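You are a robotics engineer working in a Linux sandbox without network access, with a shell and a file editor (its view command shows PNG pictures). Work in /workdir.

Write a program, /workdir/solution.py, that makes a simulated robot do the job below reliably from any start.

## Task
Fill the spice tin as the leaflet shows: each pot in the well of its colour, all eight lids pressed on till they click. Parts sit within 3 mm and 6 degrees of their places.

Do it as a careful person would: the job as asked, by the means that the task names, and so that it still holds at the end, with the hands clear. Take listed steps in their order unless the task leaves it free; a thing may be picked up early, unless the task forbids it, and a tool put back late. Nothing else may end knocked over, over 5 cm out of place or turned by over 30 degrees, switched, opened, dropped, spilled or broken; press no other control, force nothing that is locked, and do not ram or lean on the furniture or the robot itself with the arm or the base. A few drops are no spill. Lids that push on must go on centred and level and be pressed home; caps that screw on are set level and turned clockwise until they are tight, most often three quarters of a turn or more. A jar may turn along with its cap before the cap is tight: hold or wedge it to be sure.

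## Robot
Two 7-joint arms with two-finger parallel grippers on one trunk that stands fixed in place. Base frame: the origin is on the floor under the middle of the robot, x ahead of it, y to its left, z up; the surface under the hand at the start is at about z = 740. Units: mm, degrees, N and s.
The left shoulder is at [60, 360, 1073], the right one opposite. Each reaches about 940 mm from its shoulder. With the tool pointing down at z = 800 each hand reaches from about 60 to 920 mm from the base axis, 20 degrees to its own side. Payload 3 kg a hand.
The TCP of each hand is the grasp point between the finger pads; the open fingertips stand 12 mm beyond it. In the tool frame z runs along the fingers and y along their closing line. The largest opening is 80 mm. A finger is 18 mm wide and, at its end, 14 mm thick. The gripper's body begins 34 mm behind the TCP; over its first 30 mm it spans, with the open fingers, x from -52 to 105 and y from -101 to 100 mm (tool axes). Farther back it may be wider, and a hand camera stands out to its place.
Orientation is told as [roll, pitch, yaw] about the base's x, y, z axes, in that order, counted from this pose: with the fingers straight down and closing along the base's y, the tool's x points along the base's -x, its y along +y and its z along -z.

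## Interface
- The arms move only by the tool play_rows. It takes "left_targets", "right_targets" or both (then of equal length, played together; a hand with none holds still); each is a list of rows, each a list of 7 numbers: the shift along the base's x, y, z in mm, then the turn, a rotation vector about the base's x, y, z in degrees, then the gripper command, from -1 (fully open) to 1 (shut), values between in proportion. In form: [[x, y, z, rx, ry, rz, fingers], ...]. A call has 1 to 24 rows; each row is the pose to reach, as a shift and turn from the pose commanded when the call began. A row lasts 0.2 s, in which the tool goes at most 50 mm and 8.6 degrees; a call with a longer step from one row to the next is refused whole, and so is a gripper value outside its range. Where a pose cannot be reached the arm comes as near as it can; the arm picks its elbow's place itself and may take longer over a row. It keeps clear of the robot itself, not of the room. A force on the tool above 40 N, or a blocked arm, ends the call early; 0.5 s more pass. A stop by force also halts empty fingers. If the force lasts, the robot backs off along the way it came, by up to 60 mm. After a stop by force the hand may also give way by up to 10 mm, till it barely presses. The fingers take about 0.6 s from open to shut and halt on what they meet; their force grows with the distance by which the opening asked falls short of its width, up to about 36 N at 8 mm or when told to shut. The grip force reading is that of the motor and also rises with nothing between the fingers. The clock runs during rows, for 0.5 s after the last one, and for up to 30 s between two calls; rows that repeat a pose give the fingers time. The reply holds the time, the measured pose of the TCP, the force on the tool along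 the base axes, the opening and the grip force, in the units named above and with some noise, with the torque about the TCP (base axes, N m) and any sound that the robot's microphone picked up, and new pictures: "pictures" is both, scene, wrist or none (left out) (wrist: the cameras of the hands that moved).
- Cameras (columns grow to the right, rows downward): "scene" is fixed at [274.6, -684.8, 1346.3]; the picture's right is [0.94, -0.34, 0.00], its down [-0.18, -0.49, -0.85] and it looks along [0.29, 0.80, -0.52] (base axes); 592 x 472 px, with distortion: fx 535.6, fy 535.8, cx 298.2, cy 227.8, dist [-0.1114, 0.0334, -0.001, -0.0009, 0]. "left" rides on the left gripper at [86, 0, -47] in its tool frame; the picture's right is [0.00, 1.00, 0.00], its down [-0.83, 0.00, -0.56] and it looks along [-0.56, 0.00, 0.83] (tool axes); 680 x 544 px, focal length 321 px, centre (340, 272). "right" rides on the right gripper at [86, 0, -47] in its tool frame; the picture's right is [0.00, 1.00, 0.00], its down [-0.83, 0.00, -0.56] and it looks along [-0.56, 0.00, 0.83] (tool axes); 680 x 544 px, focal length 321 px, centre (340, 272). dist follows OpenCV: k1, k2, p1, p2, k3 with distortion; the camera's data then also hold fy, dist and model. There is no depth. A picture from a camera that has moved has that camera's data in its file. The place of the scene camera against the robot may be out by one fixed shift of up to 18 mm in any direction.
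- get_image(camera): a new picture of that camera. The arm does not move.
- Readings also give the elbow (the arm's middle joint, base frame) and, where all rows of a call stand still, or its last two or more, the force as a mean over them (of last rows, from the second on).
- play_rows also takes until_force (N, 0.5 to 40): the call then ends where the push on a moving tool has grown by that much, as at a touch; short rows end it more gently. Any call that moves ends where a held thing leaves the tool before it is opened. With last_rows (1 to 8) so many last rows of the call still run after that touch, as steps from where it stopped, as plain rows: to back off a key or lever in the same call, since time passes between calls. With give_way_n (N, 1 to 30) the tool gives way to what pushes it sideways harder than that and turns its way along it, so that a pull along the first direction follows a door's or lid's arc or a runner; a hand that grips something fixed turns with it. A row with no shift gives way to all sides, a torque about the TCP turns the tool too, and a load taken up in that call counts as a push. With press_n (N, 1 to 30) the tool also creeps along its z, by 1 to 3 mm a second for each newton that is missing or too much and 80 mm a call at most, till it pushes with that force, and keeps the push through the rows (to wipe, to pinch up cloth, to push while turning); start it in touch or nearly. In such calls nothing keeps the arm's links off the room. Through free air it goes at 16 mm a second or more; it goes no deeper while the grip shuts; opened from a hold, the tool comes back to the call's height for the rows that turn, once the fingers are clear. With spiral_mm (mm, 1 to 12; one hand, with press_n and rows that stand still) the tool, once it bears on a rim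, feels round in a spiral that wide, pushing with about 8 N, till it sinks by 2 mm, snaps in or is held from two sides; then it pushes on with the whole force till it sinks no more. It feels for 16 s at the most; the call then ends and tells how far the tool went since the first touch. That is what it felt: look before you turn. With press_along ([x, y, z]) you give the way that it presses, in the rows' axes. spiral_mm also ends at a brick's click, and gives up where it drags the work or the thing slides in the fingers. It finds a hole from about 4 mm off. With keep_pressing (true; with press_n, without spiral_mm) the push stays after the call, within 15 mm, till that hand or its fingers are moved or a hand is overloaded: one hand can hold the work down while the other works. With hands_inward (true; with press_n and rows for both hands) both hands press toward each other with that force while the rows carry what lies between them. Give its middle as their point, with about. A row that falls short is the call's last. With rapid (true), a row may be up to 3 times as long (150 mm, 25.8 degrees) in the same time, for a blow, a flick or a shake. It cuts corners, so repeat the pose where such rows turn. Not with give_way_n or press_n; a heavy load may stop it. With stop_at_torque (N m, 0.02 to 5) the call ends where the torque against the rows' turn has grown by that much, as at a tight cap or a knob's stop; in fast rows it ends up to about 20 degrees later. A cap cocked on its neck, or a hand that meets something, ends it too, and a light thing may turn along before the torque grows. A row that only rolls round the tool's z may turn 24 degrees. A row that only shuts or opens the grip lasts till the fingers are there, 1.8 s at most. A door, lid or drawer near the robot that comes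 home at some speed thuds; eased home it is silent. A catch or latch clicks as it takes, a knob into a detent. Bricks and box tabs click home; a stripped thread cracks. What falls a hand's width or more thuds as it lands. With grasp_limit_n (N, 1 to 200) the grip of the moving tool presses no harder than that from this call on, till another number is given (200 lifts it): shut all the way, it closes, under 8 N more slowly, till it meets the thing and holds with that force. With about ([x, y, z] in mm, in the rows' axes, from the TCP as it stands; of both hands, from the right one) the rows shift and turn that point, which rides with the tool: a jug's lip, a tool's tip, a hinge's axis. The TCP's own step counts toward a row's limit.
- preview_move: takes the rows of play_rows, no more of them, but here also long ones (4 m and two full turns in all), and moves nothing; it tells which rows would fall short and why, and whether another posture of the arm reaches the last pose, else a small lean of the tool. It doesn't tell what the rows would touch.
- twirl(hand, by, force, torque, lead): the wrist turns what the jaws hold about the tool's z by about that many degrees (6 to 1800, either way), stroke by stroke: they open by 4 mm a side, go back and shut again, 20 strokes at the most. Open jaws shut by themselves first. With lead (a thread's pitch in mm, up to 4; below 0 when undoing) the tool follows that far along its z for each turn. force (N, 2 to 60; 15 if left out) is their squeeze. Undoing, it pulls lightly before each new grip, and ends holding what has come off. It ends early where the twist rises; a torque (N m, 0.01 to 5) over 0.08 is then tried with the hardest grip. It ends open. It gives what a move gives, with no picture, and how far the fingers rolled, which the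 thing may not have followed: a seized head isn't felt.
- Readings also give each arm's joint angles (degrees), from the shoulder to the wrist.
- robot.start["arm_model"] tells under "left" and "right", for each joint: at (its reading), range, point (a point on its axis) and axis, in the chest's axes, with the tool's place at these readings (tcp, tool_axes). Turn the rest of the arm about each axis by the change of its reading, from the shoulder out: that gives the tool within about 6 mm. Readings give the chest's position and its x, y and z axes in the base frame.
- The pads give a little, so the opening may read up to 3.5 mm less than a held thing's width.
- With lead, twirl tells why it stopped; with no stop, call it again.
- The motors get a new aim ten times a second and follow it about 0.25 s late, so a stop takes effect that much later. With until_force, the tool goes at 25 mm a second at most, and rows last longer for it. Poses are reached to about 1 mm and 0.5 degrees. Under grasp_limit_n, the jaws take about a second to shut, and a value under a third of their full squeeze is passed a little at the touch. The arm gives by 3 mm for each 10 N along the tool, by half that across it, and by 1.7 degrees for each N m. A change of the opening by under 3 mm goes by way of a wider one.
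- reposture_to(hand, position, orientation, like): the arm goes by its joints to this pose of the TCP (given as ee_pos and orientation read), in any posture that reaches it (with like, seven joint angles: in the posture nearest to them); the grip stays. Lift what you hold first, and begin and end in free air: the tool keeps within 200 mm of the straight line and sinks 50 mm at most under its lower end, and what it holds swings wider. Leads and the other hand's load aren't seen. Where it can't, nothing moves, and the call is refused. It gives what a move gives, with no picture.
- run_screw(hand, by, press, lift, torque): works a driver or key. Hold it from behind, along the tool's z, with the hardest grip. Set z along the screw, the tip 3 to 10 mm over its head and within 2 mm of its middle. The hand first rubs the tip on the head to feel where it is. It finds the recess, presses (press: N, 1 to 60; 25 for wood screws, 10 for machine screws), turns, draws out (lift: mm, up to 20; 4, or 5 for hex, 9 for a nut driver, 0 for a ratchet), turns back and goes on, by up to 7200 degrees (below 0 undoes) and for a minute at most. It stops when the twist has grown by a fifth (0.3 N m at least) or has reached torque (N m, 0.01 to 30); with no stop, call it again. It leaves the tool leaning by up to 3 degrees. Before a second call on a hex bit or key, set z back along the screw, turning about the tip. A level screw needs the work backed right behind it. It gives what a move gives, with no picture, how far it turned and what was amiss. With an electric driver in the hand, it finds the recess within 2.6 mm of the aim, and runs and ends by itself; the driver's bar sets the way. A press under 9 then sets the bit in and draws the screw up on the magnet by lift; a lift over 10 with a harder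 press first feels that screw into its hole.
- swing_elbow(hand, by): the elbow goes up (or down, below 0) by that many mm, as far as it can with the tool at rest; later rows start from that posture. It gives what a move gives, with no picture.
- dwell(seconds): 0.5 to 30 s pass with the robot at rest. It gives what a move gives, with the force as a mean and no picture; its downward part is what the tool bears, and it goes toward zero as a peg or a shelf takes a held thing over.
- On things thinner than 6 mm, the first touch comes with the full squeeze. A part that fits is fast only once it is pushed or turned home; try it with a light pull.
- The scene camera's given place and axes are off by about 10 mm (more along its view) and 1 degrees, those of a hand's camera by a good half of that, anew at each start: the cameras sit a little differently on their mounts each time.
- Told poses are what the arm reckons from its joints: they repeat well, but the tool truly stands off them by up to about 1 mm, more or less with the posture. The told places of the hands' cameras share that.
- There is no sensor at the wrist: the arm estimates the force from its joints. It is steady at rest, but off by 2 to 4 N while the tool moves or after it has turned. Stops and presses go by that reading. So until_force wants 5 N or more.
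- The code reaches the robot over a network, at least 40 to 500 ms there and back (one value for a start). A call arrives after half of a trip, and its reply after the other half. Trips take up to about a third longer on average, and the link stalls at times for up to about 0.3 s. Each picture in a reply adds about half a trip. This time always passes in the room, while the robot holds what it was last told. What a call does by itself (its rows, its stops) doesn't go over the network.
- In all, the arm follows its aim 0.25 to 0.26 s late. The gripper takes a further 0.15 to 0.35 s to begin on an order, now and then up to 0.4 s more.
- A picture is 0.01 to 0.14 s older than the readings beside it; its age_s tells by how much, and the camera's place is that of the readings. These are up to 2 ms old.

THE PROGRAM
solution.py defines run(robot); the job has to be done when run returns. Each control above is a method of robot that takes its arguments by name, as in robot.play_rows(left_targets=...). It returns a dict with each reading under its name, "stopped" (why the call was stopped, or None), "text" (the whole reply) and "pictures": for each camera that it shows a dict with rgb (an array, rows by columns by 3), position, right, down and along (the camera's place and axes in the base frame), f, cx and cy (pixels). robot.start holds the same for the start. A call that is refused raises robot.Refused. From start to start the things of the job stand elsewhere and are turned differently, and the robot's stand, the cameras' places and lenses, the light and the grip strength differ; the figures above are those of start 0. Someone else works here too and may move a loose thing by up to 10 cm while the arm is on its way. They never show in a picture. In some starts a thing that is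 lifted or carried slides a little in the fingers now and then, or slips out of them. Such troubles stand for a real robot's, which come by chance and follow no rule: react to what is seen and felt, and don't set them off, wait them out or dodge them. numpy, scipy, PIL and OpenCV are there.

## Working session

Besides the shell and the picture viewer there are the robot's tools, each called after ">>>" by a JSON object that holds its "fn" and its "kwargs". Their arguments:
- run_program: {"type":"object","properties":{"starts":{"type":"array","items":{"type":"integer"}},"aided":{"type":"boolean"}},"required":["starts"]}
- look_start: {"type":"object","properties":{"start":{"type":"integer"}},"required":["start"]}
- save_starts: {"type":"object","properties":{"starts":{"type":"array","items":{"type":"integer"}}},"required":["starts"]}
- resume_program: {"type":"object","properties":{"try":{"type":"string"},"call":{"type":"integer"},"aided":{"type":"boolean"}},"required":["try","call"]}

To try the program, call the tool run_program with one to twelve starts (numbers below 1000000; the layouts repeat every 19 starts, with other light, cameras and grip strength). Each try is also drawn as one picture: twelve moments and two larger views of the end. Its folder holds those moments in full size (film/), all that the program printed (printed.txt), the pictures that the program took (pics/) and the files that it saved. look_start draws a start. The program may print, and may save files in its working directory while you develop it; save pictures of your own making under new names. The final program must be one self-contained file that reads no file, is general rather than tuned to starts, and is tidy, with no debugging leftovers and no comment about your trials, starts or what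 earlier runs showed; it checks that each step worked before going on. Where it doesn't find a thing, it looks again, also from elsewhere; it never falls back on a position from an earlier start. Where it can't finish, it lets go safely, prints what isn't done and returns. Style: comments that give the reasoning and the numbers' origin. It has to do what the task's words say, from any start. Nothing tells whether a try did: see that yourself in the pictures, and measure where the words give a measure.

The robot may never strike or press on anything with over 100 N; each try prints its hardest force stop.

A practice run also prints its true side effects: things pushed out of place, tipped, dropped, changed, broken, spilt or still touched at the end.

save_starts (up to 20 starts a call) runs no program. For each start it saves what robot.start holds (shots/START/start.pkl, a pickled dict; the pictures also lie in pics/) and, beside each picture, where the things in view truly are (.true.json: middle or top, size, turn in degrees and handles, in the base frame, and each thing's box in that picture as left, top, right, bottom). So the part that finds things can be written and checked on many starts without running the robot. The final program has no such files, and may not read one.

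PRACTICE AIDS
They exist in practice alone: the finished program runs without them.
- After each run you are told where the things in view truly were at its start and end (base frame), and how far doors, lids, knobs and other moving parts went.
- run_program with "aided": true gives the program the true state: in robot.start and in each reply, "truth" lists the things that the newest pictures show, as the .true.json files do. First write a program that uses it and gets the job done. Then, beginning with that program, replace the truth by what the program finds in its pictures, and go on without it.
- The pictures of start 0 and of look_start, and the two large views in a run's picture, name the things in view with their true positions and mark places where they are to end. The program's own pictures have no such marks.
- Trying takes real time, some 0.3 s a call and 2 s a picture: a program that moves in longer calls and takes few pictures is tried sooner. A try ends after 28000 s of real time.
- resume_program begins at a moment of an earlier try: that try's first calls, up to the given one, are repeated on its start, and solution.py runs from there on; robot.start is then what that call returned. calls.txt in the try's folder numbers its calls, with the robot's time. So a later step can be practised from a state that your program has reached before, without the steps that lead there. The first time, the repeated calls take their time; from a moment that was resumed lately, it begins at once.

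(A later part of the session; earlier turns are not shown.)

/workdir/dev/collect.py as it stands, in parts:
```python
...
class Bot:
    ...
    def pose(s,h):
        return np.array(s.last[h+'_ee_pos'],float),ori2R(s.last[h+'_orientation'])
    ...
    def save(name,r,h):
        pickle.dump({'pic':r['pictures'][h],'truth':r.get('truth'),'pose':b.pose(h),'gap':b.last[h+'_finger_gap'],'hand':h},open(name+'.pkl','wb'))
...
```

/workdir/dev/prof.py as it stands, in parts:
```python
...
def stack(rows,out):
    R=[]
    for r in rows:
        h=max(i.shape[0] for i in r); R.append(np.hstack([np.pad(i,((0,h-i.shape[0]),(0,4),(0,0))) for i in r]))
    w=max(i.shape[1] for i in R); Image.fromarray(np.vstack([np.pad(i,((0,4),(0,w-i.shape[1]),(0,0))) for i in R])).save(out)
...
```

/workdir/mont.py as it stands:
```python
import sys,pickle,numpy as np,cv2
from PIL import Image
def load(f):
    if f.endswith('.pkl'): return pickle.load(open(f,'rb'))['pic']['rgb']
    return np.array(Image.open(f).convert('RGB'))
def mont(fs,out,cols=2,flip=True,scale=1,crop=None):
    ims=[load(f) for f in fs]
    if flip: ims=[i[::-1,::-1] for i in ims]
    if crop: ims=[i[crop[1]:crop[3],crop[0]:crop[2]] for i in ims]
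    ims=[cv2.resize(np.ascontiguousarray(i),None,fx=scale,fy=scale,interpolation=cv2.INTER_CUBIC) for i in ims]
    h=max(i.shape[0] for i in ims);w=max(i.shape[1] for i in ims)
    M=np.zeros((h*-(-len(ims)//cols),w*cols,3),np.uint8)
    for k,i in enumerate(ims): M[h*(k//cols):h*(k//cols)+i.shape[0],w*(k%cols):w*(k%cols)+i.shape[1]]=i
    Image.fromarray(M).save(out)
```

View /tmp/a.png

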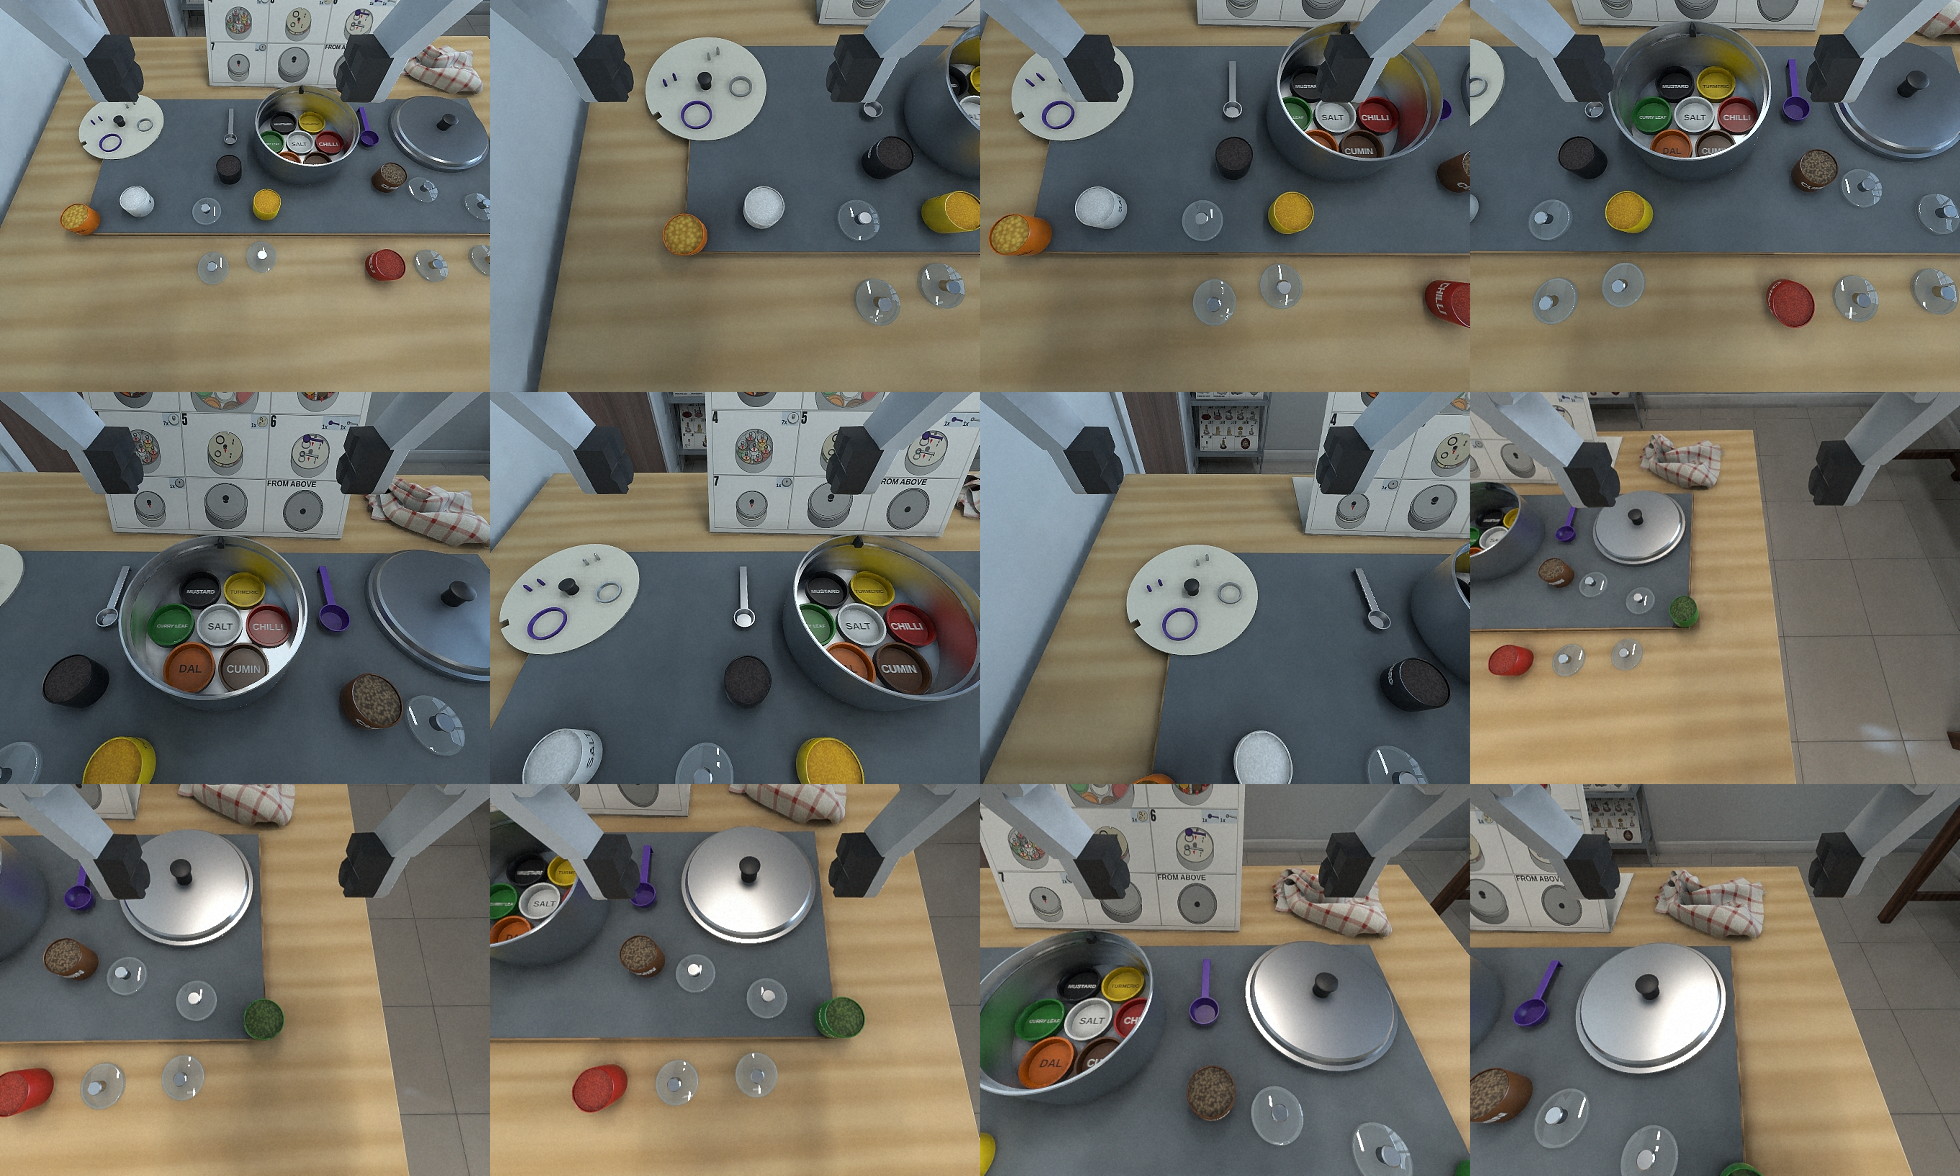

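```bash
cd /workdir; mkdir -p data; for s in $(seq 19 37); do ln -sfn ../$(ls -d runs/00[78]_start$s) data/$s; done; python -c "
from mont import *
mont(['data/19/fl10.pkl','data/19/fl45.pkl','data/25/fr45.pkl','data/31/fr80.pkl'],'/tmp/a.png',1,False,2.6,(0,364,680,544))"
```

```text
(no output)
```

View /tmp/a.png

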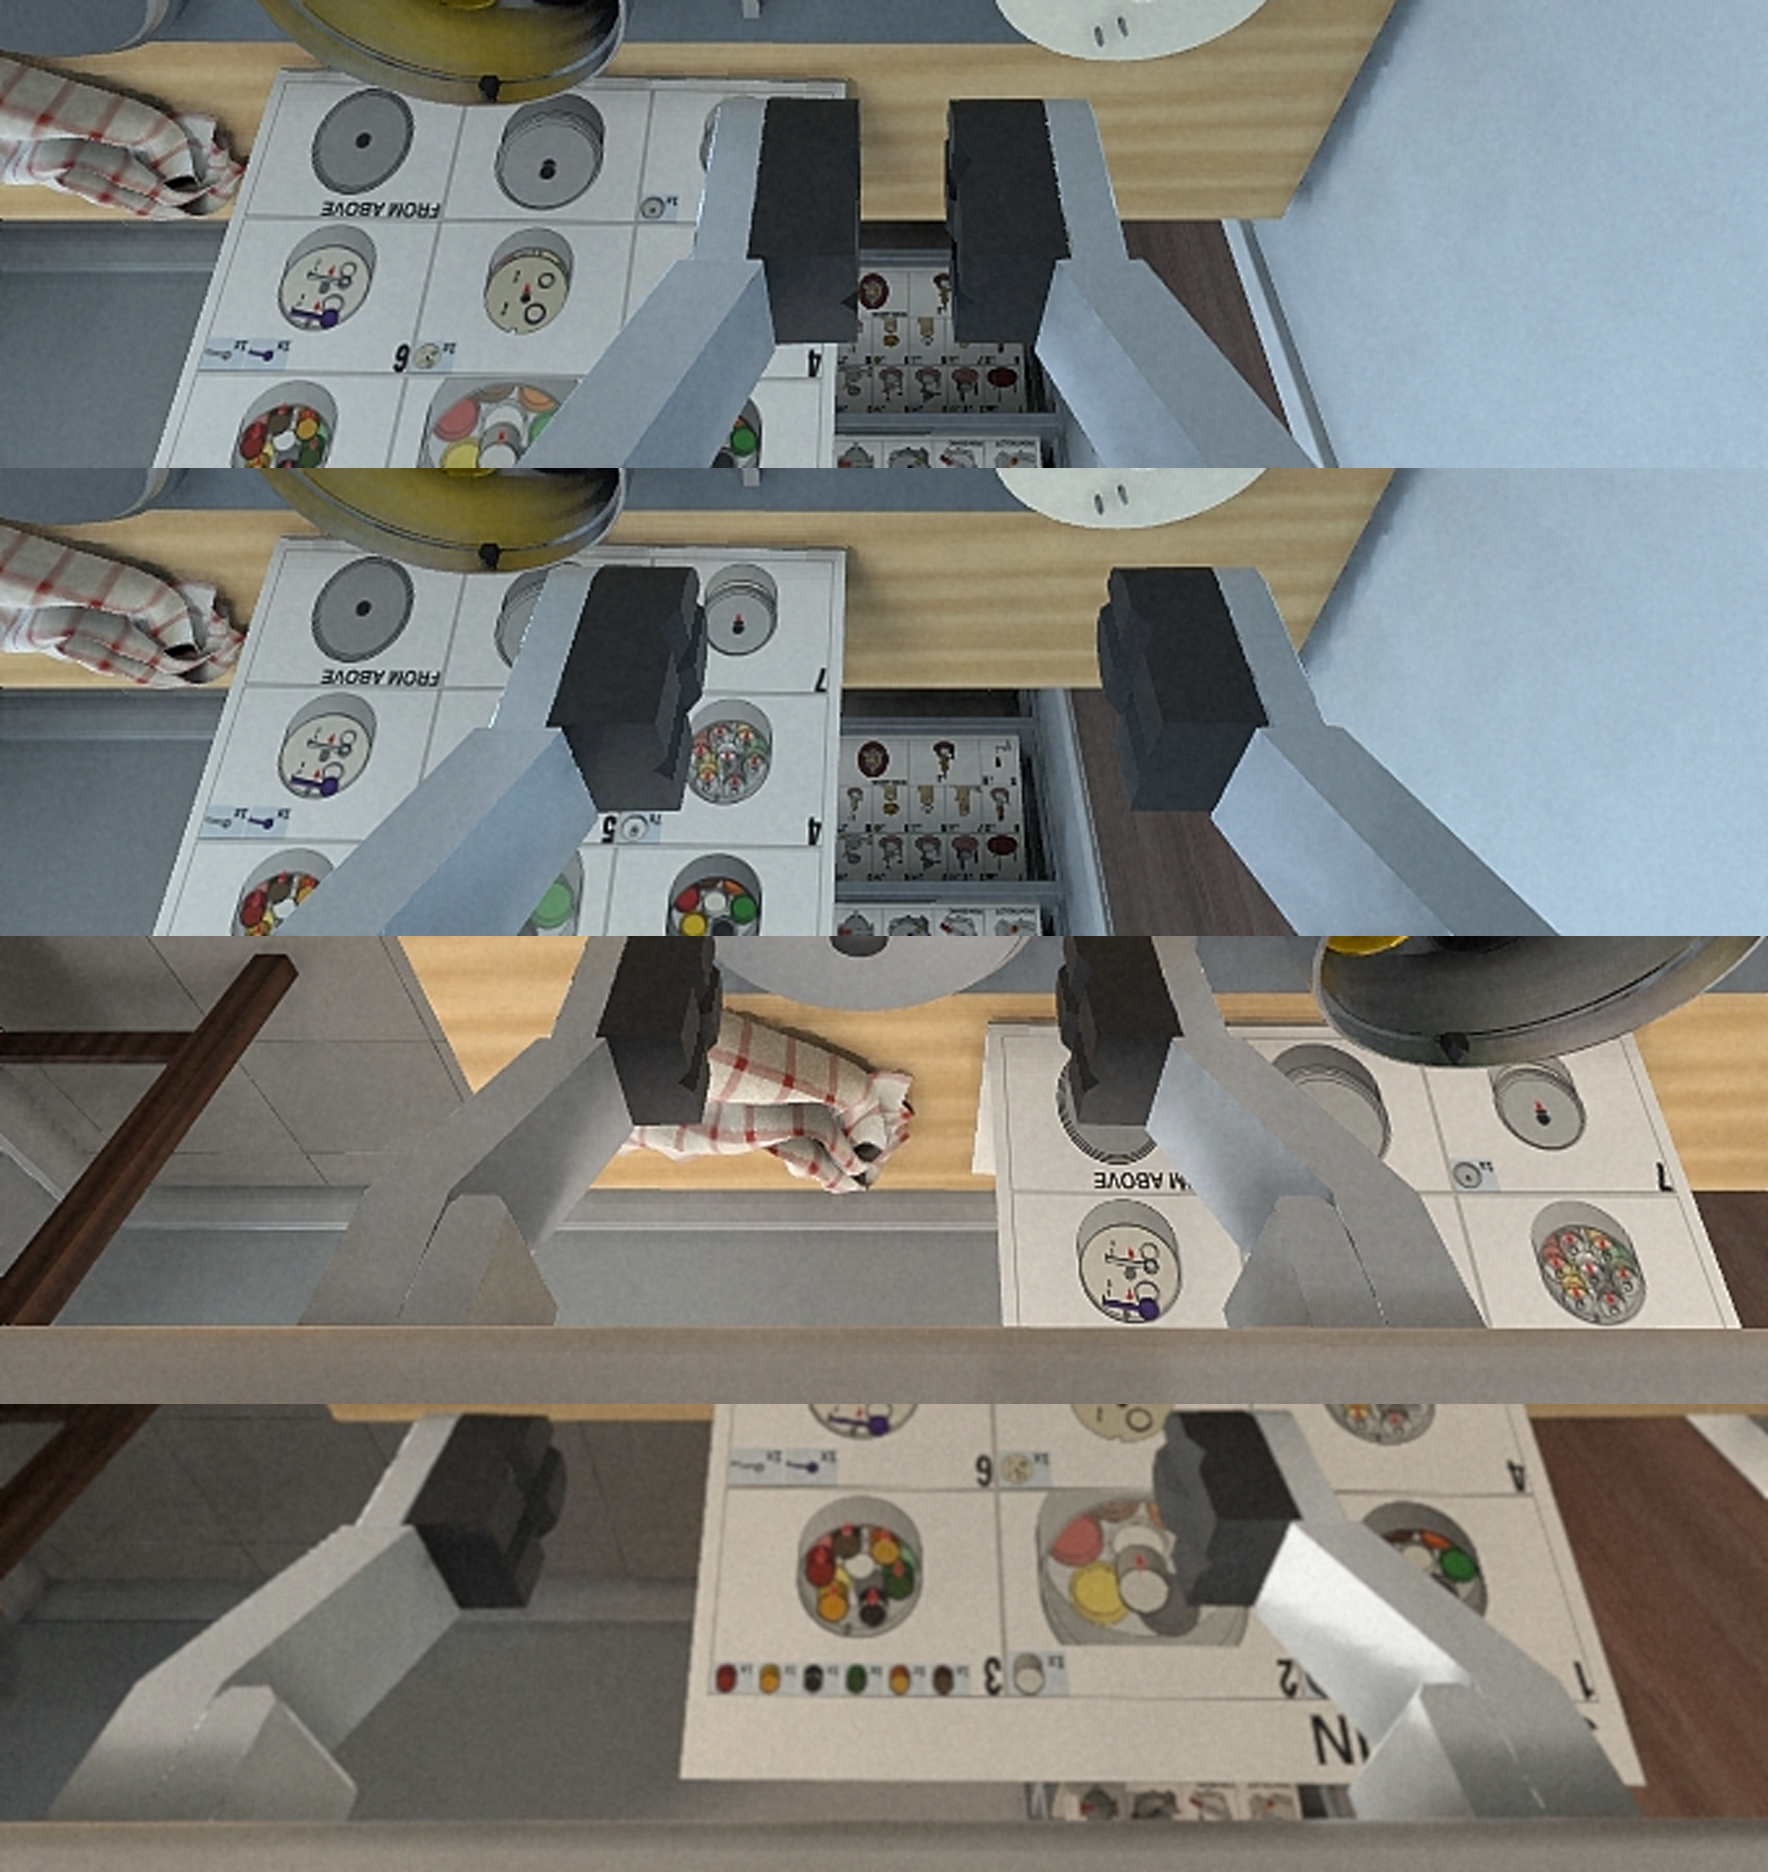

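```bash
cd /workdir/dev; cat > fcal.py <<'E'
import numpy as np, cv2, pickle, itertools, sys
from scipy.spatial.transform import Rotation as Rot
from scipy.optimize import least_squares
np.set_printoptions(suppress=True,linewidth=200,precision=2)
sift=cv2.SIFT_create(1500,contrastThreshold=0.02,enable_precise_upscale=True)
def load(s,n):
    d=pickle.load(open(f'../data/{s}/{n}.pkl','rb')); p=d['pic']
    d['C']=np.array(p['position']); d['R']=Rot.from_matrix(np.array([p['right'],p['down'],p['along']]).T).as_matrix()
    k,de=sift.detectAndCompute(cv2.cvtColor(p['rgb'],cv2.COLOR_RGB2GRAY),None)
    uv=np.array([q.pt for q in k]); r=np.c_[(uv-[p['cx']-.5,p['cy']-.5])/p['f'],np.ones(len(uv))]
    d['rays']=r/np.linalg.norm(r,axis=1,keepdims=True); d['de']=de
    return d
def cal(vs):
    M=[]
    for a,b in itertools.combinations(vs,2):
        m=[(x.queryIdx,x.trainIdx) for x,y in cv2.BFMatcher().knnMatch(a['de'],b['de'],k=2) if x.distance<.7*y.distance]
        if m: i,j=np.array(m).T; M.append([a,b,a['rays'][i],b['rays'][j]])
    def res(m):
        Q=Rot.from_rotvec(m[3:],degrees=True).as_matrix(); o=[]
        for a,b,ra,rb in M:
            t=b['C']+b['R']@m[:3]-a['C']-a['R']@m[:3]; da=ra@(a['R']@Q).T; db=rb@(b['R']@Q).T
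            na=np.cross(t,da); nb=np.cross(t,db)
            o.append(320*(na*db).sum(1)/np.sqrt((na**2+nb**2).sum(1))+99*(np.linalg.norm(ra-rb,axis=1)<.02))
        return np.concatenate(o)
    m=np.zeros(6)
    for g in (10,3,1):
        ok=abs(res(m))<g
        r=least_squares(lambda m:np.r_[res(m)[ok],m[:3]*.02],m,loss='cauchy',f_scale=g/4); m=r.x
    return m,ok.sum(),np.median(abs(r.fun)).round(2)
if __name__=='__main__':
  out={}
  for s in range(19,38):
    L=[load(s,n) for n in ['hl','fl80']+[f'sl{i}' for i in range(6)]+[f't{i}' for i in range(5)]]
    Rr=[load(s,n) for n in ['hr','fr80']+[f'sr{i}' for i in range(6)]]
    a=cal(L); b=cal(L[:8]); c=cal(Rr); out[s]=(a[0],c[0])
    d=L[0]; print(s,d['pic']['f'],(d['pose'][1].T@(d['C']-d['pose'][0])).round(1),*a,'| diff',b[0]-a[0],b[1],'| R',c[0].round(1))
  pickle.dump(out,open('fcal.pkl','wb'))
E
time python fcal.py
```

```text
19 321.1 [ 85.6  -0.4 -47.9] [-2.56 -3.35  4.8  -0.02  0.28 -0.17] 1476 0.15 | diff [-41.53   0.03  -1.22   0.04  -0.06  -0.06] 570 | R [35.4  0.4  2.4  0.1 -0.4  0.4]
20 321.1 [ 85.3   0.  -48.2] [ 3.51 -3.7  -5.9  -0.84  0.42  0.04] 3129 0.15 | diff [-31.8    1.01   0.24  -0.05   0.03   0.01] 1335 | R [13.1 -1.8 -4.1  0.   0.4 -0.2]
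21 321.1 [ 85.6   0.6 -48.3] [-2.81 -1.08 -3.63 -0.17  0.21  0.02] 2919 0.16 | diff [ 2.79  0.43 -0.08  0.01 -0.03 -0.03] 1240 | R [-11.7   0.3   2.5   0.3   0.    0.4]
22 321.1 [ 86.2  -0.3 -47.5] [ 3.15 -1.75  4.98  0.28  0.13 -0.12] 2547 0.15 | diff [-3.43  0.07  0.06  0.02  0.04 -0.01] 1076 | R [-32.5   5.6 -11.9  -0.5   0.3  -0.2]
23 321.1 [ 85.2  -0.4 -48. ] [ 0.24 -2.05 -3.06 -0.19 -0.38 -0.15] 3979 0.14 | diff [-27.56   0.09  -0.47   0.06  -0.04  -0.03] 1551 | R [-38.9   0.4   5.9  -0.3  -0.1   0.8]
24 321.1 [ 86.1  -0.2 -47.9] [-4.17 -4.43  1.29 -0.46 -0.13 -0.47] 3155 0.11 | diff [-16.21   0.25  -0.04  -0.    -0.    -0.01] 1399 | R [10.9 -1.2 -1.6  0.3  0.3  0.2]
25 321.1 [ 85.6   0.  -47.9] [ 2.56 -1.99  3.1  -0.17  0.05 -0.07] 2307 0.14 | diff [-0.55  0.51 -0.22  0.01  0.01 -0.02] 942 | R [ -2.    4.1 -13.2   0.7  -0.5   0.3]
26 321.1 [ 86.4  -0.5 -47.4] [ 0.6  -5.63  2.11 -0.3   0.26  0.13] 2270 0.11 | diff [11.13  0.25  0.17 -0.05  0.04  0.03] 1036 | R [-8.2 -2.2  8.8  0.3 -0.2 -0.1]
27 321.1 [ 86.3   0.1 -48. ] [ 1.78 -4.58 -5.98  0.24 -0.22 -0.24] 3169 0.16 | diff [12.08 -0.76  0.4   0.03 -0.05 -0.  ] 1615 | R [-5.3 -0.1 -6.1 -0.5 -0.3  0.1]
28 321.1 [ 86.3   0.2 -48. ] [-2.57  2.54  6.7   0.54  0.51 -0.3 ] 2857 0.14 | diff [-1.77 -0.54 -0.02  0.06 -0.01  0.02] 1171 | R [45.6 -0.3  1.3 -0.5  0.4 -0.1]
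29 321.1 [ 86.3   0.3 -47.6] [ 1.58 -4.29 -3.81  0.14 -0.28  0.56] 1863 0.16 | diff [ 2.43 -0.91  1.08  0.06  0.03 -0.01] 683 | R [-26.4   4.7  -2.8  -0.1   0.1   0.4]
30 321.1 [ 86.    0.7 -48. ] [-4.37 -5.03  1.14 -0.5   0.01  0.06] 1705 0.14 | diff [10.45  1.1  -0.37 -0.08 -0.01  0.  ] 749 | R [-5.7  0.2  4.  -0.2 -0.   0.3]
31 321.1 [ 85.4   0.2 -47.7] [-1.47 -0.82 -0.06  0.28 -0.3   0.01] 1828 0.15 | diff [29.43 -0.61  0.41 -0.02  0.04  0.03] 987 | R [-76.    2.5 -17.1   0.4  -0.1   0.3]
32 321.1 [ 85.7  -0.6 -48.1] [ 4.37 -0.86 -0.96  0.33 -0.06  0.39] 1592 0.12 | diff [-29.15  -0.47   0.13   0.01  -0.02   0.02] 765 | R [-72.1  -1.9  -8.    0.4  -0.2   0.2]
33 321.1 [ 85.9   0.5 -48. ] [-0.36 -4.51 -7.82 -0.16 -0.11  0.21] 2070 0.12 | diff [-34.2    0.58   0.07  -0.03   0.02  -0.  ] 1106 | R [-5.1  3.9 -9.7  0.2 -0.3 -0.6]
34 321.1 [ 86.6  -0.  -48.1] [ 0.08  1.61 -4.69 -0.26  0.37  0.02] 2738 0.12 | diff [ 3.82  0.3   0.23  0.02 -0.01 -0.01] 1285 | R [ 8.6  6.2  5.  -0.1  0.2  0.3]
35 321.1 [ 86.3   0.3 -47.8] [ 3.57  5.07 11.62 -0.13 -0.58  0.44] 1587 0.11 | diff [-14.51  -0.85  -0.4   -0.01   0.02   0.01] 811 | R [ 4.2 -0.6 -2.4  0.1  0.5 -0.1]
36 321.1 [ 85.7   0.7 -48.1] [ 0.46 -2.64  4.11  0.46 -0.09  0.27] 1649 0.15 | diff [-0.77  0.3  -0.25  0.02 -0.02 -0.01] 653 | R [-23.    3.2  -0.6  -0.    0.3   0.1]
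37 321.1 [ 85.8  -0.6 -47.9] [-4.95 -1.77  6.08 -0.09  0.35 -0.13] 1976 0.15 | diff [ 6.83 -0.24 -0.03 -0.02  0.03  0.04] 833 | R [-18.3  -3.6   0.   -0.1   0.3   0.4]
real	1m15.080s
user	1m57.820s
sys	0m3.435s
```

```bash
cd /workdir/dev; python - <<'E'
import numpy as np,pickle
from scipy.spatial.transform import Rotation as Rot
np.set_printoptions(suppress=True,linewidth=200,precision=2)
N=np.array([[0,1,0],[-.8261,0,-.5635],[-.5635,0,.8261]]).T
for s in (20,34):
  for n in ['fl80','hl','sl0','sl4','t0','t1','t2','t3','hr','sr4']:
    d=pickle.load(open(f'../data/{s}/{n}.pkl','rb')); p=d['pic']; R=np.array([p['right'],p['down'],p['along']]).T
    print(s,n,d['pose'][1].T@(p['position']-d['pose'][0]),Rot.from_matrix(d['pose'][1].T@R@N.T).as_rotvec(degrees=True),p.get('age_s'))
E
```

```text
20 fl80 [ 85.1    0.15 -47.9 ] [-0.    0.1   0.02] 0.046
20 hl [ 85.35   0.   -48.18] [-0.02  0.11  0.07] 0.035
20 sl0 [ 85.45   0.01 -48.25] [-0.09  0.14  0.12] 0.035
20 sl4 [ 85.27  -0.15 -48.  ] [0.04 0.05 0.06] 0.037
20 t0 [ 85.18  -0.06 -47.95] [0.02 0.07 0.07] 0.049
20 t1 [ 85.5   -0.39 -48.2 ] [-0.05  0.04  0.08] 0.018
20 t2 [ 85.71   0.83 -48.  ] [-0.01  0.1   0.04] 0.027
20 t3 [ 84.92  -0.1  -47.7 ] [-0.02  0.12  0.06] 0.037
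20 hr [ 85.95  -0.57 -47.03] [-0.01  0.11  0.02] 0.04
20 sr4 [ 85.82  -0.46 -47.15] [0.   0.1  0.09] 0.048
34 fl80 [ 86.4  -0.3 -48. ] [ 0.03  0.13 -0.  ] 0.038
34 hl [ 86.56  -0.02 -48.13] [ 0.1   0.08 -0.08] 0.036
34 sl0 [ 86.39  -0.37 -47.9 ] [ 0.    0.11 -0.02] 0.052
34 sl4 [ 86.42  -0.63 -48.05] [ 0.    0.13 -0.03] 0.033
34 t0 [ 86.02  -0.1  -47.75] [0.05 0.11 0.01] 0.028
34 t1 [ 86.02   0.55 -48.1 ] [-0.02  0.13  0.01] 0.024
34 t2 [ 85.56  -0.6  -48.15] [ 0.08  0.05 -0.02] 0.039
34 t3 [ 86.13  -0.12 -47.93] [-0.01  0.11 -0.01] 0.055
34 hr [ 85.72   0.37 -47.4 ] [ 0.04  0.17 -0.02] 0.026
34 sr4 [ 85.82   0.83 -47.35] [ 0.1   0.15 -0.01] 0.056
```

```bash
mkdir -p /workdir/src; cd /workdir/src; cat > a_model.py <<'E'
"""Fill the spice tin: seven pots, their lids, the inner plate, two measures, the big lid.

Every part is described by a few upright tubes. That one description gives the outline that
is fitted to the hand cameras' pictures, tells what hides what, and is the obstacle that the
grasp planner keeps the hand off. Units: mm, degrees, N.
"""
import copy
import itertools

import cv2
import numpy as np
from scipy.optimize import least_squares, linear_sum_assignment
from scipy.spatial.transform import Rotation

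# ------------------------------------------------------------------------------ geometry

X, Y, Z = np.eye(3)


def unit(v):
    return v / np.maximum(np.linalg.norm(v, axis=-1, keepdims=True), 1e-9)


def turn(vector):
    """The rotation matrix of a rotation vector in degrees."""
    return Rotation.from_rotvec(vector, degrees=True).as_matrix()


def turn_vector(matrix):
    return Rotation.from_matrix(matrix).as_rotvec(degrees=True)


def heading(v):
    return np.degrees(np.arctan2(v[1], v[0]))


def towards(angle):
    """The level unit vector of a heading (or of an array of them)."""
    a = np.radians(angle)
    return np.stack([np.cos(a), np.sin(a), 0 * a], axis=-1)


def wrap(angle):
    return (angle + 180) % 360 - 180


def apart(a, b):
    """The distance of two points as seen from above."""
    return np.hypot(a[0] - b[0], a[1] - b[1])


class Pose:
    def __init__(self, p=(0, 0, 0), R=np.eye(3)):
        self.p, self.R = np.array(p, float), R

    def __matmul__(self, other):
        return Pose(self.apply(other.p), self.R @ other.R)

    def apply(self, points):
        return np.asarray(points) @ self.R.T + self.p

    def local(self, points):
        return (np.asarray(points) - self.p) @ self.R

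    def inverse(self):
        return Pose(-self.p @ self.R, self.R.T)

    def shifted(self, by):
        return Pose(self.p + by, self.R)

    def at_height(self, z):
        return self.shifted((z - self.p[2]) * Z)

    @property
    def tilt(self):
        return np.degrees(np.arccos(np.clip(self.R[2, 2], -1, 1)))

    @property
    def yaw(self):
        """The turn about the vertical that is left when the tilt is taken out."""
        R = self.R
        return heading((R[0, 0] + R[1, 1], R[1, 0] - R[0, 1]))


def upright(p, yaw=0.0):
    return Pose(p, turn(yaw * Z))


# ----------------------------------------------------------------------------- the parts
# Sizes are measured by triangulation in calibrated hand-camera pictures. A part's origin is
# the middle of its foot (of the bowl's foot for a measure), with z up.

TABLE = 740.0
BOARD = TABLE + 12          # top of the grey board on which most parts lie


def tube(outer, bottom, top, inner=0.0, at=(0, 0)):
    return at[0], at[1], inner, outer, bottom, top


class Shape:
    """Tubes are solid and show edges, blocks are only solid, lines are only edges."""

    def __init__(self, tubes=(), blocks=(), lines=()):
        self.tubes = np.reshape(tubes, (-1, 6))
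        self.solids = np.reshape([*tubes, *blocks], (-1, 6))
        points, tangents = [], []
        for x, y, inner, outer, bottom, top in tubes:
            for r, z in ((outer, top), (outer, bottom), (inner, top)):
                angles = np.linspace(0, 360, int(10 * np.sqrt(r)), endpoint=False)
                points.append((x, y, z) + r * towards(angles))
                tangents.append(towards(angles + 90))
        for a, b in np.reshape(lines, (-1, 2, 3)):
            count = max(3, int(np.linalg.norm(b - a) / 2))
            points.append(np.linspace(a, b, count + 2)[1:-1])
            tangents.append(np.tile(unit(b - a), (count, 1)))
        self.points, self.tangents = np.vstack(points), np.vstack(tangents)
        self.radius = np.hypot(*self.points[:, :2].T).max()
        self.height = self.points[:, 2].max()

    def edges(self, eye):
        """Edge points and their directions, with the flanks that the tubes show to this eye."""
        tall = self.tubes[self.tubes[:, 5] - self.tubes[:, 4] > 9]
        centre, radius = tall[:, :2], tall[:, 3:4]
        sight = eye[:2] - centre
        cosine = np.minimum(radius / np.linalg.norm(sight, axis=1, keepdims=True), 1)
        foot = centre + radius * cosine * unit(sight)
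        side = radius * np.sqrt(1 - cosine ** 2) * unit(sight)[:, ::-1] * (1, -1)
        flanks = [np.c_[foot + sign * side, tall[:, 4] * (1 - k) + tall[:, 5] * k][cosine[:, 0] < 0.8]
                  for sign in (-1, 1) for k in (0.2, 0.4, 0.6, 0.8)]
        flanks = np.vstack(flanks)
        return np.r_[self.points, flanks], np.r_[self.tangents, np.tile(Z, (len(flanks), 1))]

    def hides(self, points, eye):
        """Which of the points lie behind one of the solids, seen from the eye."""
        x, y, inner, outer, bottom, top = self.solids.T[:, :, None]
        skin = 0.3                                  # a solid must not hide its own edges
        dx, dy, dz = (eye - points).T + 1e-6
        px, py = points[:, 0] - x, points[:, 1] - y
        ends = np.sort([(bottom + skin - points[:, 2]) / dz, (top - skin - points[:, 2]) / dz], 0)
        ends = np.clip(ends, 0, 1)
        nearest = np.clip(-(px * dx + py * dy) / (dx * dx + dy * dy), *ends)
        closest = np.hypot(px + nearest * dx, py + nearest * dy)
        farthest = np.hypot(px + ends * dx, py + ends * dy).max(0)
        return ((ends[1] > ends[0]) & (closest < outer - skin) & (farthest > inner + skin)).any(0)


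def measure_shape(radius, height):
    """A bowl with a flat handle, 10 wide, that ends 88 from the bowl's middle along x."""
    return Shape([tube(radius, 0, height, radius - 1.5)],
                 [tube(5, height - 2.5, height, at=(x, 0)) for x in np.linspace(radius + 4, 83, 13)],
                 [((radius, y, height), (88, y, height)) for y in (-5, 5)]
                 + [((88, -5, height), (88, 5, height))])


# The wells' places, as on the leaflet; the tin's key points along its y.
WELLS = {"salt": np.zeros(3)}
WELLS.update({name: 64 * towards(angle) for name, angle in (
    ("chilli", 0), ("turmeric", 60), ("mustard", 120), ("curry leaf", 180), ("dal", 240), ("cumin", 300))})
WELL_FLOOR, LID_SEAT, LEDGE, RIM, PLATE_TOP = 4.0, 32.0, 62.0, 76.0, 3.6
PURPLE_RING, STEEL_RING = (-36, 42), (-36, -42)

TIN = Shape([tube(100, 0, RIM, 97)] + [tube(30, WELL_FLOOR, 14, 27, at) for at in WELLS.values()],
            [tube(100, LEDGE - 3, LEDGE, 93.3), tube(6, LEDGE, 74, at=(0, 93))])
POT = Shape([tube(25, 0, 38, 23)], [tube(25, 0, 36)])
POT_LID = Shape([tube(27.4, 0, 8.3), tube(6.2, 8.3, 19), tube(8, 19, 23.5)])
PLATE = Shape([tube(95.8, 0, PLATE_TOP), tube(8.5, PLATE_TOP, 16), tube(11, 16, 20.5),
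               tube(23.3, PLATE_TOP, 7.6, 20.3, PURPLE_RING), tube(17.4, PLATE_TOP, 7.6, 14.3, STEEL_RING)]
              + [tube(2.3, PLATE_TOP, 17, at=(38, y + side)) for y in (-42, 42) for side in (-9.2, 9.2)],
              lines=[((x, 86, PLATE_TOP), (x, 95, PLATE_TOP)) for x in (-6, 6)])
PURPLE, STEEL = measure_shape(20, 15), measure_shape(14, 11)
BIG_LID = Shape([tube(102.3, 0, 13), tube(93.7, 13, 20), tube(11.7, 23, 39), tube(15, 39, 46)],
                [tube(90.5, 20, 23)])


class Thing:
    def __init__(self, name, shape, pose):
        self.name, self.shape, self.pose = name, shape, pose

    def at(self, pose):
        twin = copy.copy(self)
        twin.pose = pose
        return twin


# ------------------------------------------------------------------------------ the hand
# Hand poses use the frame in which the orientation readings are zero: z runs from the
# fingertips up to the wrist, y along the closing line, and the camera stands out along -x.

FINGERTIP = 12.0


def slab(x0, x1, y0, y1, z):
    return [(x0, y0, z), (x1, y0, z), (x1, y1, z), (x0, y1, z)]


def finger_pieces(gap):
    """Each piece is the hull of a lower and an upper rectangle."""
    levels = [slab(-9, 9, 0, 14, -FINGERTIP), slab(-9, 9, 0, 15.5, 6),
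              slab(-10.5, 10.5, 5, 26.5, 21), slab(-10.5, 10.5, 0, 26.5, 34)]
    finger = np.array([a + b for a, b in zip(levels, levels[1:])]) + gap / 2 * Y
    return np.r_[finger, finger * (1, -1, 1)]
E
cat > b_vision.py <<'E'


# -------------------------------------------------------------------------------- vision

CAMERA_AXES = turn(-34.2 * Y) @ np.array([Y, X, -Z]).T      # right, down, along in the hand
NOMINAL_MOUNT = Pose((-86, 0, 47), CAMERA_AXES)


def sample(image, pixels):
    pixels = np.asarray(pixels, np.float32)
    grid = pixels.reshape(-1, pixels.shape[-2], 2)
    values = cv2.remap(image, grid, None, cv2.INTER_LINEAR, borderMode=cv2.BORDER_REPLICATE)
    return values.reshape(pixels.shape[:-1] + image.shape[2:])


def edge_field(image):
    """Cosine and sine of twice the gradient's angle, fading where there is only grain.

    Faint edges (glass) thus count as much as strong ones, and clutter averages to zero.
    """
    gx, gy = (cv2.Sobel(image, cv2.CV_32F, *order) / 8 for order in ((1, 0), (0, 1)))
    xx, yy, xy = (cv2.transform(a * b, np.ones((1, 3))) for a, b in ((gx, gx), (gy, gy), (gx, gy)))
    return np.dstack([xx - yy, 2 * xy]) / (xx + yy + 8)[..., None]


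class View:
    """One hand-camera picture with the place from which it was taken."""

    def __init__(self, picture, tcp, gap, mount):
        self.rgb = picture["rgb"]
        self.image = cv2.GaussianBlur(self.rgb.astype(np.float32), (0, 0), 0.6)
        self.field = edge_field(self.image)
        self.focal = picture["f"]
        self.centre = np.array([picture["cx"], picture["cy"]]) - 0.5
        # The picture's axes are told more finely than the hand's orientation.
        axes = turn(turn_vector(np.transpose([picture[key] for key in ("right", "down", "along")])))
        self.hand, self.gap = Pose(tcp, axes @ CAMERA_AXES.T), gap
        self.set_mount(mount)

    def set_mount(self, mount):
        self.camera = self.hand @ mount
        self.free = np.zeros(self.rgb.shape[:2], np.uint8)
        self.free[1:-1, 1:-1] = 1
        palm = np.array(slab(-20, 20, -101, 101, 34) + slab(-20, 20, -101, 101, 50))
        for piece in (*finger_pieces(self.gap), palm):
            corners = np.int32(self.project(self.hand.apply(piece)))
            cv2.fillConvexPoly(self.free, cv2.convexHull(corners), 0)
        self.free = cv2.erode(self.free, np.ones((7, 7)))

    def project(self, points):
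        q = self.camera.local(points)
        return q[..., :2] / np.maximum(q[..., 2:], 1) * self.focal + self.centre

    def shows(self, points, others=()):
        """Which points are in the picture, clear of the fingers and of the other things."""
        seen = sample(self.free, self.project(points)) > 0
        for other in others:
            if seen.any():
                seen[seen] = ~other.shape.hides(other.pose.local(points[seen]), other.pose.local(self.camera.p))
        return seen

    def normals(self, points, tangents):
        """Where edge points fall in the picture, and the direction across the edge there."""
        pixels = self.project(points)
        return pixels, unit(self.project(points + 0.1 * tangents) - pixels)[..., ::-1] * (1, -1)

    def edginess(self, points, tangents):
        """From 1 where the picture has an edge along the tangent to -1 where it runs across."""
        pixels, normals = self.normals(points, tangents)
        field, nx, ny = sample(self.field, pixels), normals[..., 0], normals[..., 1]
        return field[..., 0] * (nx * nx - ny * ny) + field[..., 1] * 2 * nx * ny

    def nearest_edges(self, pixels, normals, width):
        """Signed distance along each normal to a strong edge near by, and how sure that is."""
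        steps = np.arange(-width - 1, width + 1.1, 0.5)
        profile = sample(self.image, pixels[:, None] + normals[:, None] * steps[:, None])
        slope = np.linalg.norm(profile[:, 2:] - profile[:, :-2], axis=2)
        before, here, after, steps = slope[:, :-2], slope[:, 1:-1], slope[:, 2:], steps[2:-2]
        sure = ((here >= before) & (here > after)) * here ** 2 / (here ** 2 + 36)
        best = np.arange(len(pixels)), np.argmax(sure * here ** 0.3 / (1 + (steps / width) ** 2), 1)
        bend = np.minimum(before - 2 * here + after, -1e-3)[best]
        return steps[best[1]] + 0.25 * (before - after)[best] / bend, sure[best]

    def from_above(self, corner, size, z, step=1.0):
        """The picture laid flat on the level z (rows along x), and where it is valid."""
        K = np.array([[self.focal, 0, self.centre[0]], [0, self.focal, self.centre[1]], Z])
        H = K @ self.camera.R.T @ np.c_[step * Y, step * X, (*corner, z) - self.camera.p]
        flat = [cv2.warpPerspective(image, H, (size[1], size[0]), flags=cv2.WARP_INVERSE_MAP | 1)
                for image in (self.image, self.free)]
        depth = H[2, 0] * np.arange(size[1]) + H[2, 1] * np.arange(size[0])[:, None] + H[2, 2]
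        return flat[0], (flat[1] > 0) & (depth > 0)


def outline(thing, view, others=()):
    """The thing's edge points and tangents that this view shows, in the thing's frame."""
    points, tangents = thing.shape.edges(thing.pose.local(view.camera.p))
    seen = view.shows(thing.pose.apply(points), [thing, *others])
    return points[seen], tangents[seen]


def support(thing, views, others=()):
    """How well the pictures bear out the thing's outline: about 0.7 if true, 0 by chance."""
    total, count = 0.0, 30              # so a few lucky points prove nothing
    for view in views:
        points, tangents = outline(thing, view, others)
        if len(points):
            total += view.edginess(thing.pose.apply(points), tangents @ thing.pose.R.T).sum()
            count += len(points)
    return total / count


def best_of(thing, poses, views, others=()):
    """The thing at that one of many poses, all near its present one, that fits the views best."""
    R, p = np.array([pose.R.T for pose in poses]), np.array([pose.p for pose in poses])
    total = np.zeros(len(poses))
    for view in views:
        points, tangents = outline(thing, view, others)
        if len(points):
            total += view.edginess(points @ R + p[:, None], tangents @ R).sum(1)
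    return thing.at(poses[np.argmax(total)])


# How far a fit may be expected to move a thing: mm along, then degrees about x, y and z.
FLAT = (10, 10, 0, 0, 0, 10)
FREE = (10, 10, 10, 15, 15, 15)


def fit(thing, views, others=(), freedom=FREE, widths=(4, 3, 2, 1.5, 1.5), axes=np.eye(3)):
    """The thing moved so that its outline lies on the pictures' edges (robust Gauss-Newton).

    Edges are sought within each of the widths (pixels) in turn; freedom counts in the axes.
    """
    scale = np.kron(np.eye(2), axes) * np.r_[freedom[:3], np.radians(freedom[3:])]
    moved = np.zeros(6)
    for width in widths:
        pivot = thing.pose.apply(thing.shape.height / 2 * Z)
        rows = []
        for view in views:
            points, tangents = outline(thing, view, others)
            if not len(points):
                continue
            points = thing.pose.apply(points)
            pixels, normals = view.normals(points, tangents @ thing.pose.R.T)
            q = view.camera.local(points)
            # Pixels that an edge moves along its normal for each mm that its point moves.
            gain = np.c_[normals, -(normals * q[:, :2]).sum(1) / q[:, 2]] * view.focal / q[:, 2:]
            gain = gain @ view.camera.R.T
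            rows.append(np.c_[np.c_[gain, np.cross(points - pivot, gain)] @ scale,
                              np.transpose(view.nearest_edges(pixels, normals, width))])
        if not rows:
            break
        rows = np.vstack(rows)
        J, miss, sure, step = rows[:, :6], rows[:, 6], rows[:, 7], np.zeros(6)
        for _ in range(6):
            weighted = J.T * sure / (1 + ((miss - J @ step) / (0.35 * width)) ** 2)
            step = np.linalg.solve(weighted @ J + np.eye(6), weighted @ miss - moved)
        moved += step
        shift, spin = np.split(scale @ step, 2)
        thing = thing.at(Pose(pivot + shift, turn(np.degrees(spin))) @ thing.pose.shifted(-pivot))
    return thing
E
cd ..; cat > build.sh <<'E'
#!/bin/sh
cd /workdir; cat src/[a-z]_*.py > dev/sol.py
E
chmod +x build.sh; ./build.sh; cd dev; cat > dv.py <<'E'
import sys; sys.path.insert(0,'/workdir/dev')
from sol import *
import pickle
from PIL import Image
np.set_printoptions(suppress=True,linewidth=200,precision=2)
def raw(s,n): return pickle.load(open(f'/workdir/data/{s}/{n}.pkl','rb'))
def load(s,n,mount=NOMINAL_MOUNT):
    d=raw(s,n); v=View(d['pic'],d['pose'][0],d.get('gap',80),mount); v.truth=d['truth']; return v
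def draw(v,things,c=None,hw=60,size=450,others=(),flip=True,dots=True,txt=''):
    if c is None: uv=np.array([340,272.]); k=size/680
    else: uv=v.project(np.array(c,float)); k=size/2/(hw*v.focal/v.camera.local(c)[2])
    s=-k if flip else k
    M=np.array([[s,0,size/2-s*uv[0]],[0,s,size/2-s*uv[1]]])
    im=cv2.warpAffine(v.rgb,M,(size,size),flags=cv2.INTER_CUBIC); im=(255*(im/255.)**.75).astype(np.uint8)
    for j,t in enumerate(things if dots else []):
        P=outline(t,v,[o for o in others if o is not t])[0]
        if len(P):
          for q in v.project(t.pose.apply(P))@M[:,:2].T+M[:,2]:
            cv2.circle(im,(int(q[0]*4),int(q[1]*4)),4,[(255,0,0),(0,255,0),(0,255,255),(255,0,255),(255,255,0),(0,0,255)][j%6],-1,cv2.LINE_AA,2)
    if txt: cv2.putText(im,txt,(4,16),0,.5,(255,255,0))
    return im
def tile(T,cols,out='/tmp/a.png'):
    T=list(T)
    while len(T)%cols: T.append(T[0]*0)
    Image.fromarray(np.vstack([np.hstack(T[i:i+cols]) for i in range(0,len(T),cols)])).save(out)
E
cat > fing.py <<'E'
from dv import *
ref=pickle.load(open('fcal.pkl','rb'))
def refmount(s):
    m=ref[s][0]; P=[]
    for n in ('t1','t2'):
        v=load(s,n); P.append(v.hand.local(raw(s,n)['pic']['position']))
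    return Pose([-86,0,47],CAMERA_AXES)@Pose(m[:3],turn(m[3:]))
L0=np.array([[(-8.7,1,-12),(-8.7,8,-12)],[(-8.7,9,-11.5),(-8.7,9,5.5)],[(-8,8,6),(8,8,6)],[(8.7,1,6),(8.7,7.5,6)],
  [(-8.7,14,-11),(-8.7,14.5,5)],[(-9,16,7),(-10,25.5,20)],[(9,9,7),(10,16,18)]],float)
def shape(L,gap):
    A=L+gap/2*Y; return Shape(lines=np.r_[A,A*(1,-1,1)])
def fv(s,n,mount):
    v=load(s,n); v.hand=Pose(); v.set_mount(mount); v.free[:]=0; v.free[4:-4,4:-4]=1; return v
if __name__=='__main__':
    d=[turn_vector((raw(s,'sl1')['pose'][1]@np.diag([-1,1,-1])).T@load(s,'sl1').hand.R) for s in range(19,38)]; print(np.mean(d,0),np.std(d,0))
    T=[]
    for s,n in ((19,'fl45'),(28,'fl80'),(34,'fl10'),(35,'fl45')):
        v=fv(s,n,refmount(s)); print(v.gap)
        for sg in (1,-1): T.append(draw(v,[Thing('f',shape(L0,v.gap),Pose())],(0,sg*(v.gap/2+12),5),28,flip=False))
    tile(T,4)
E
python fing.py
```

```text
[-0.    0.01  0.02] [0.07 0.04 0.04]
44.6
80.0
9.8
45.1
```

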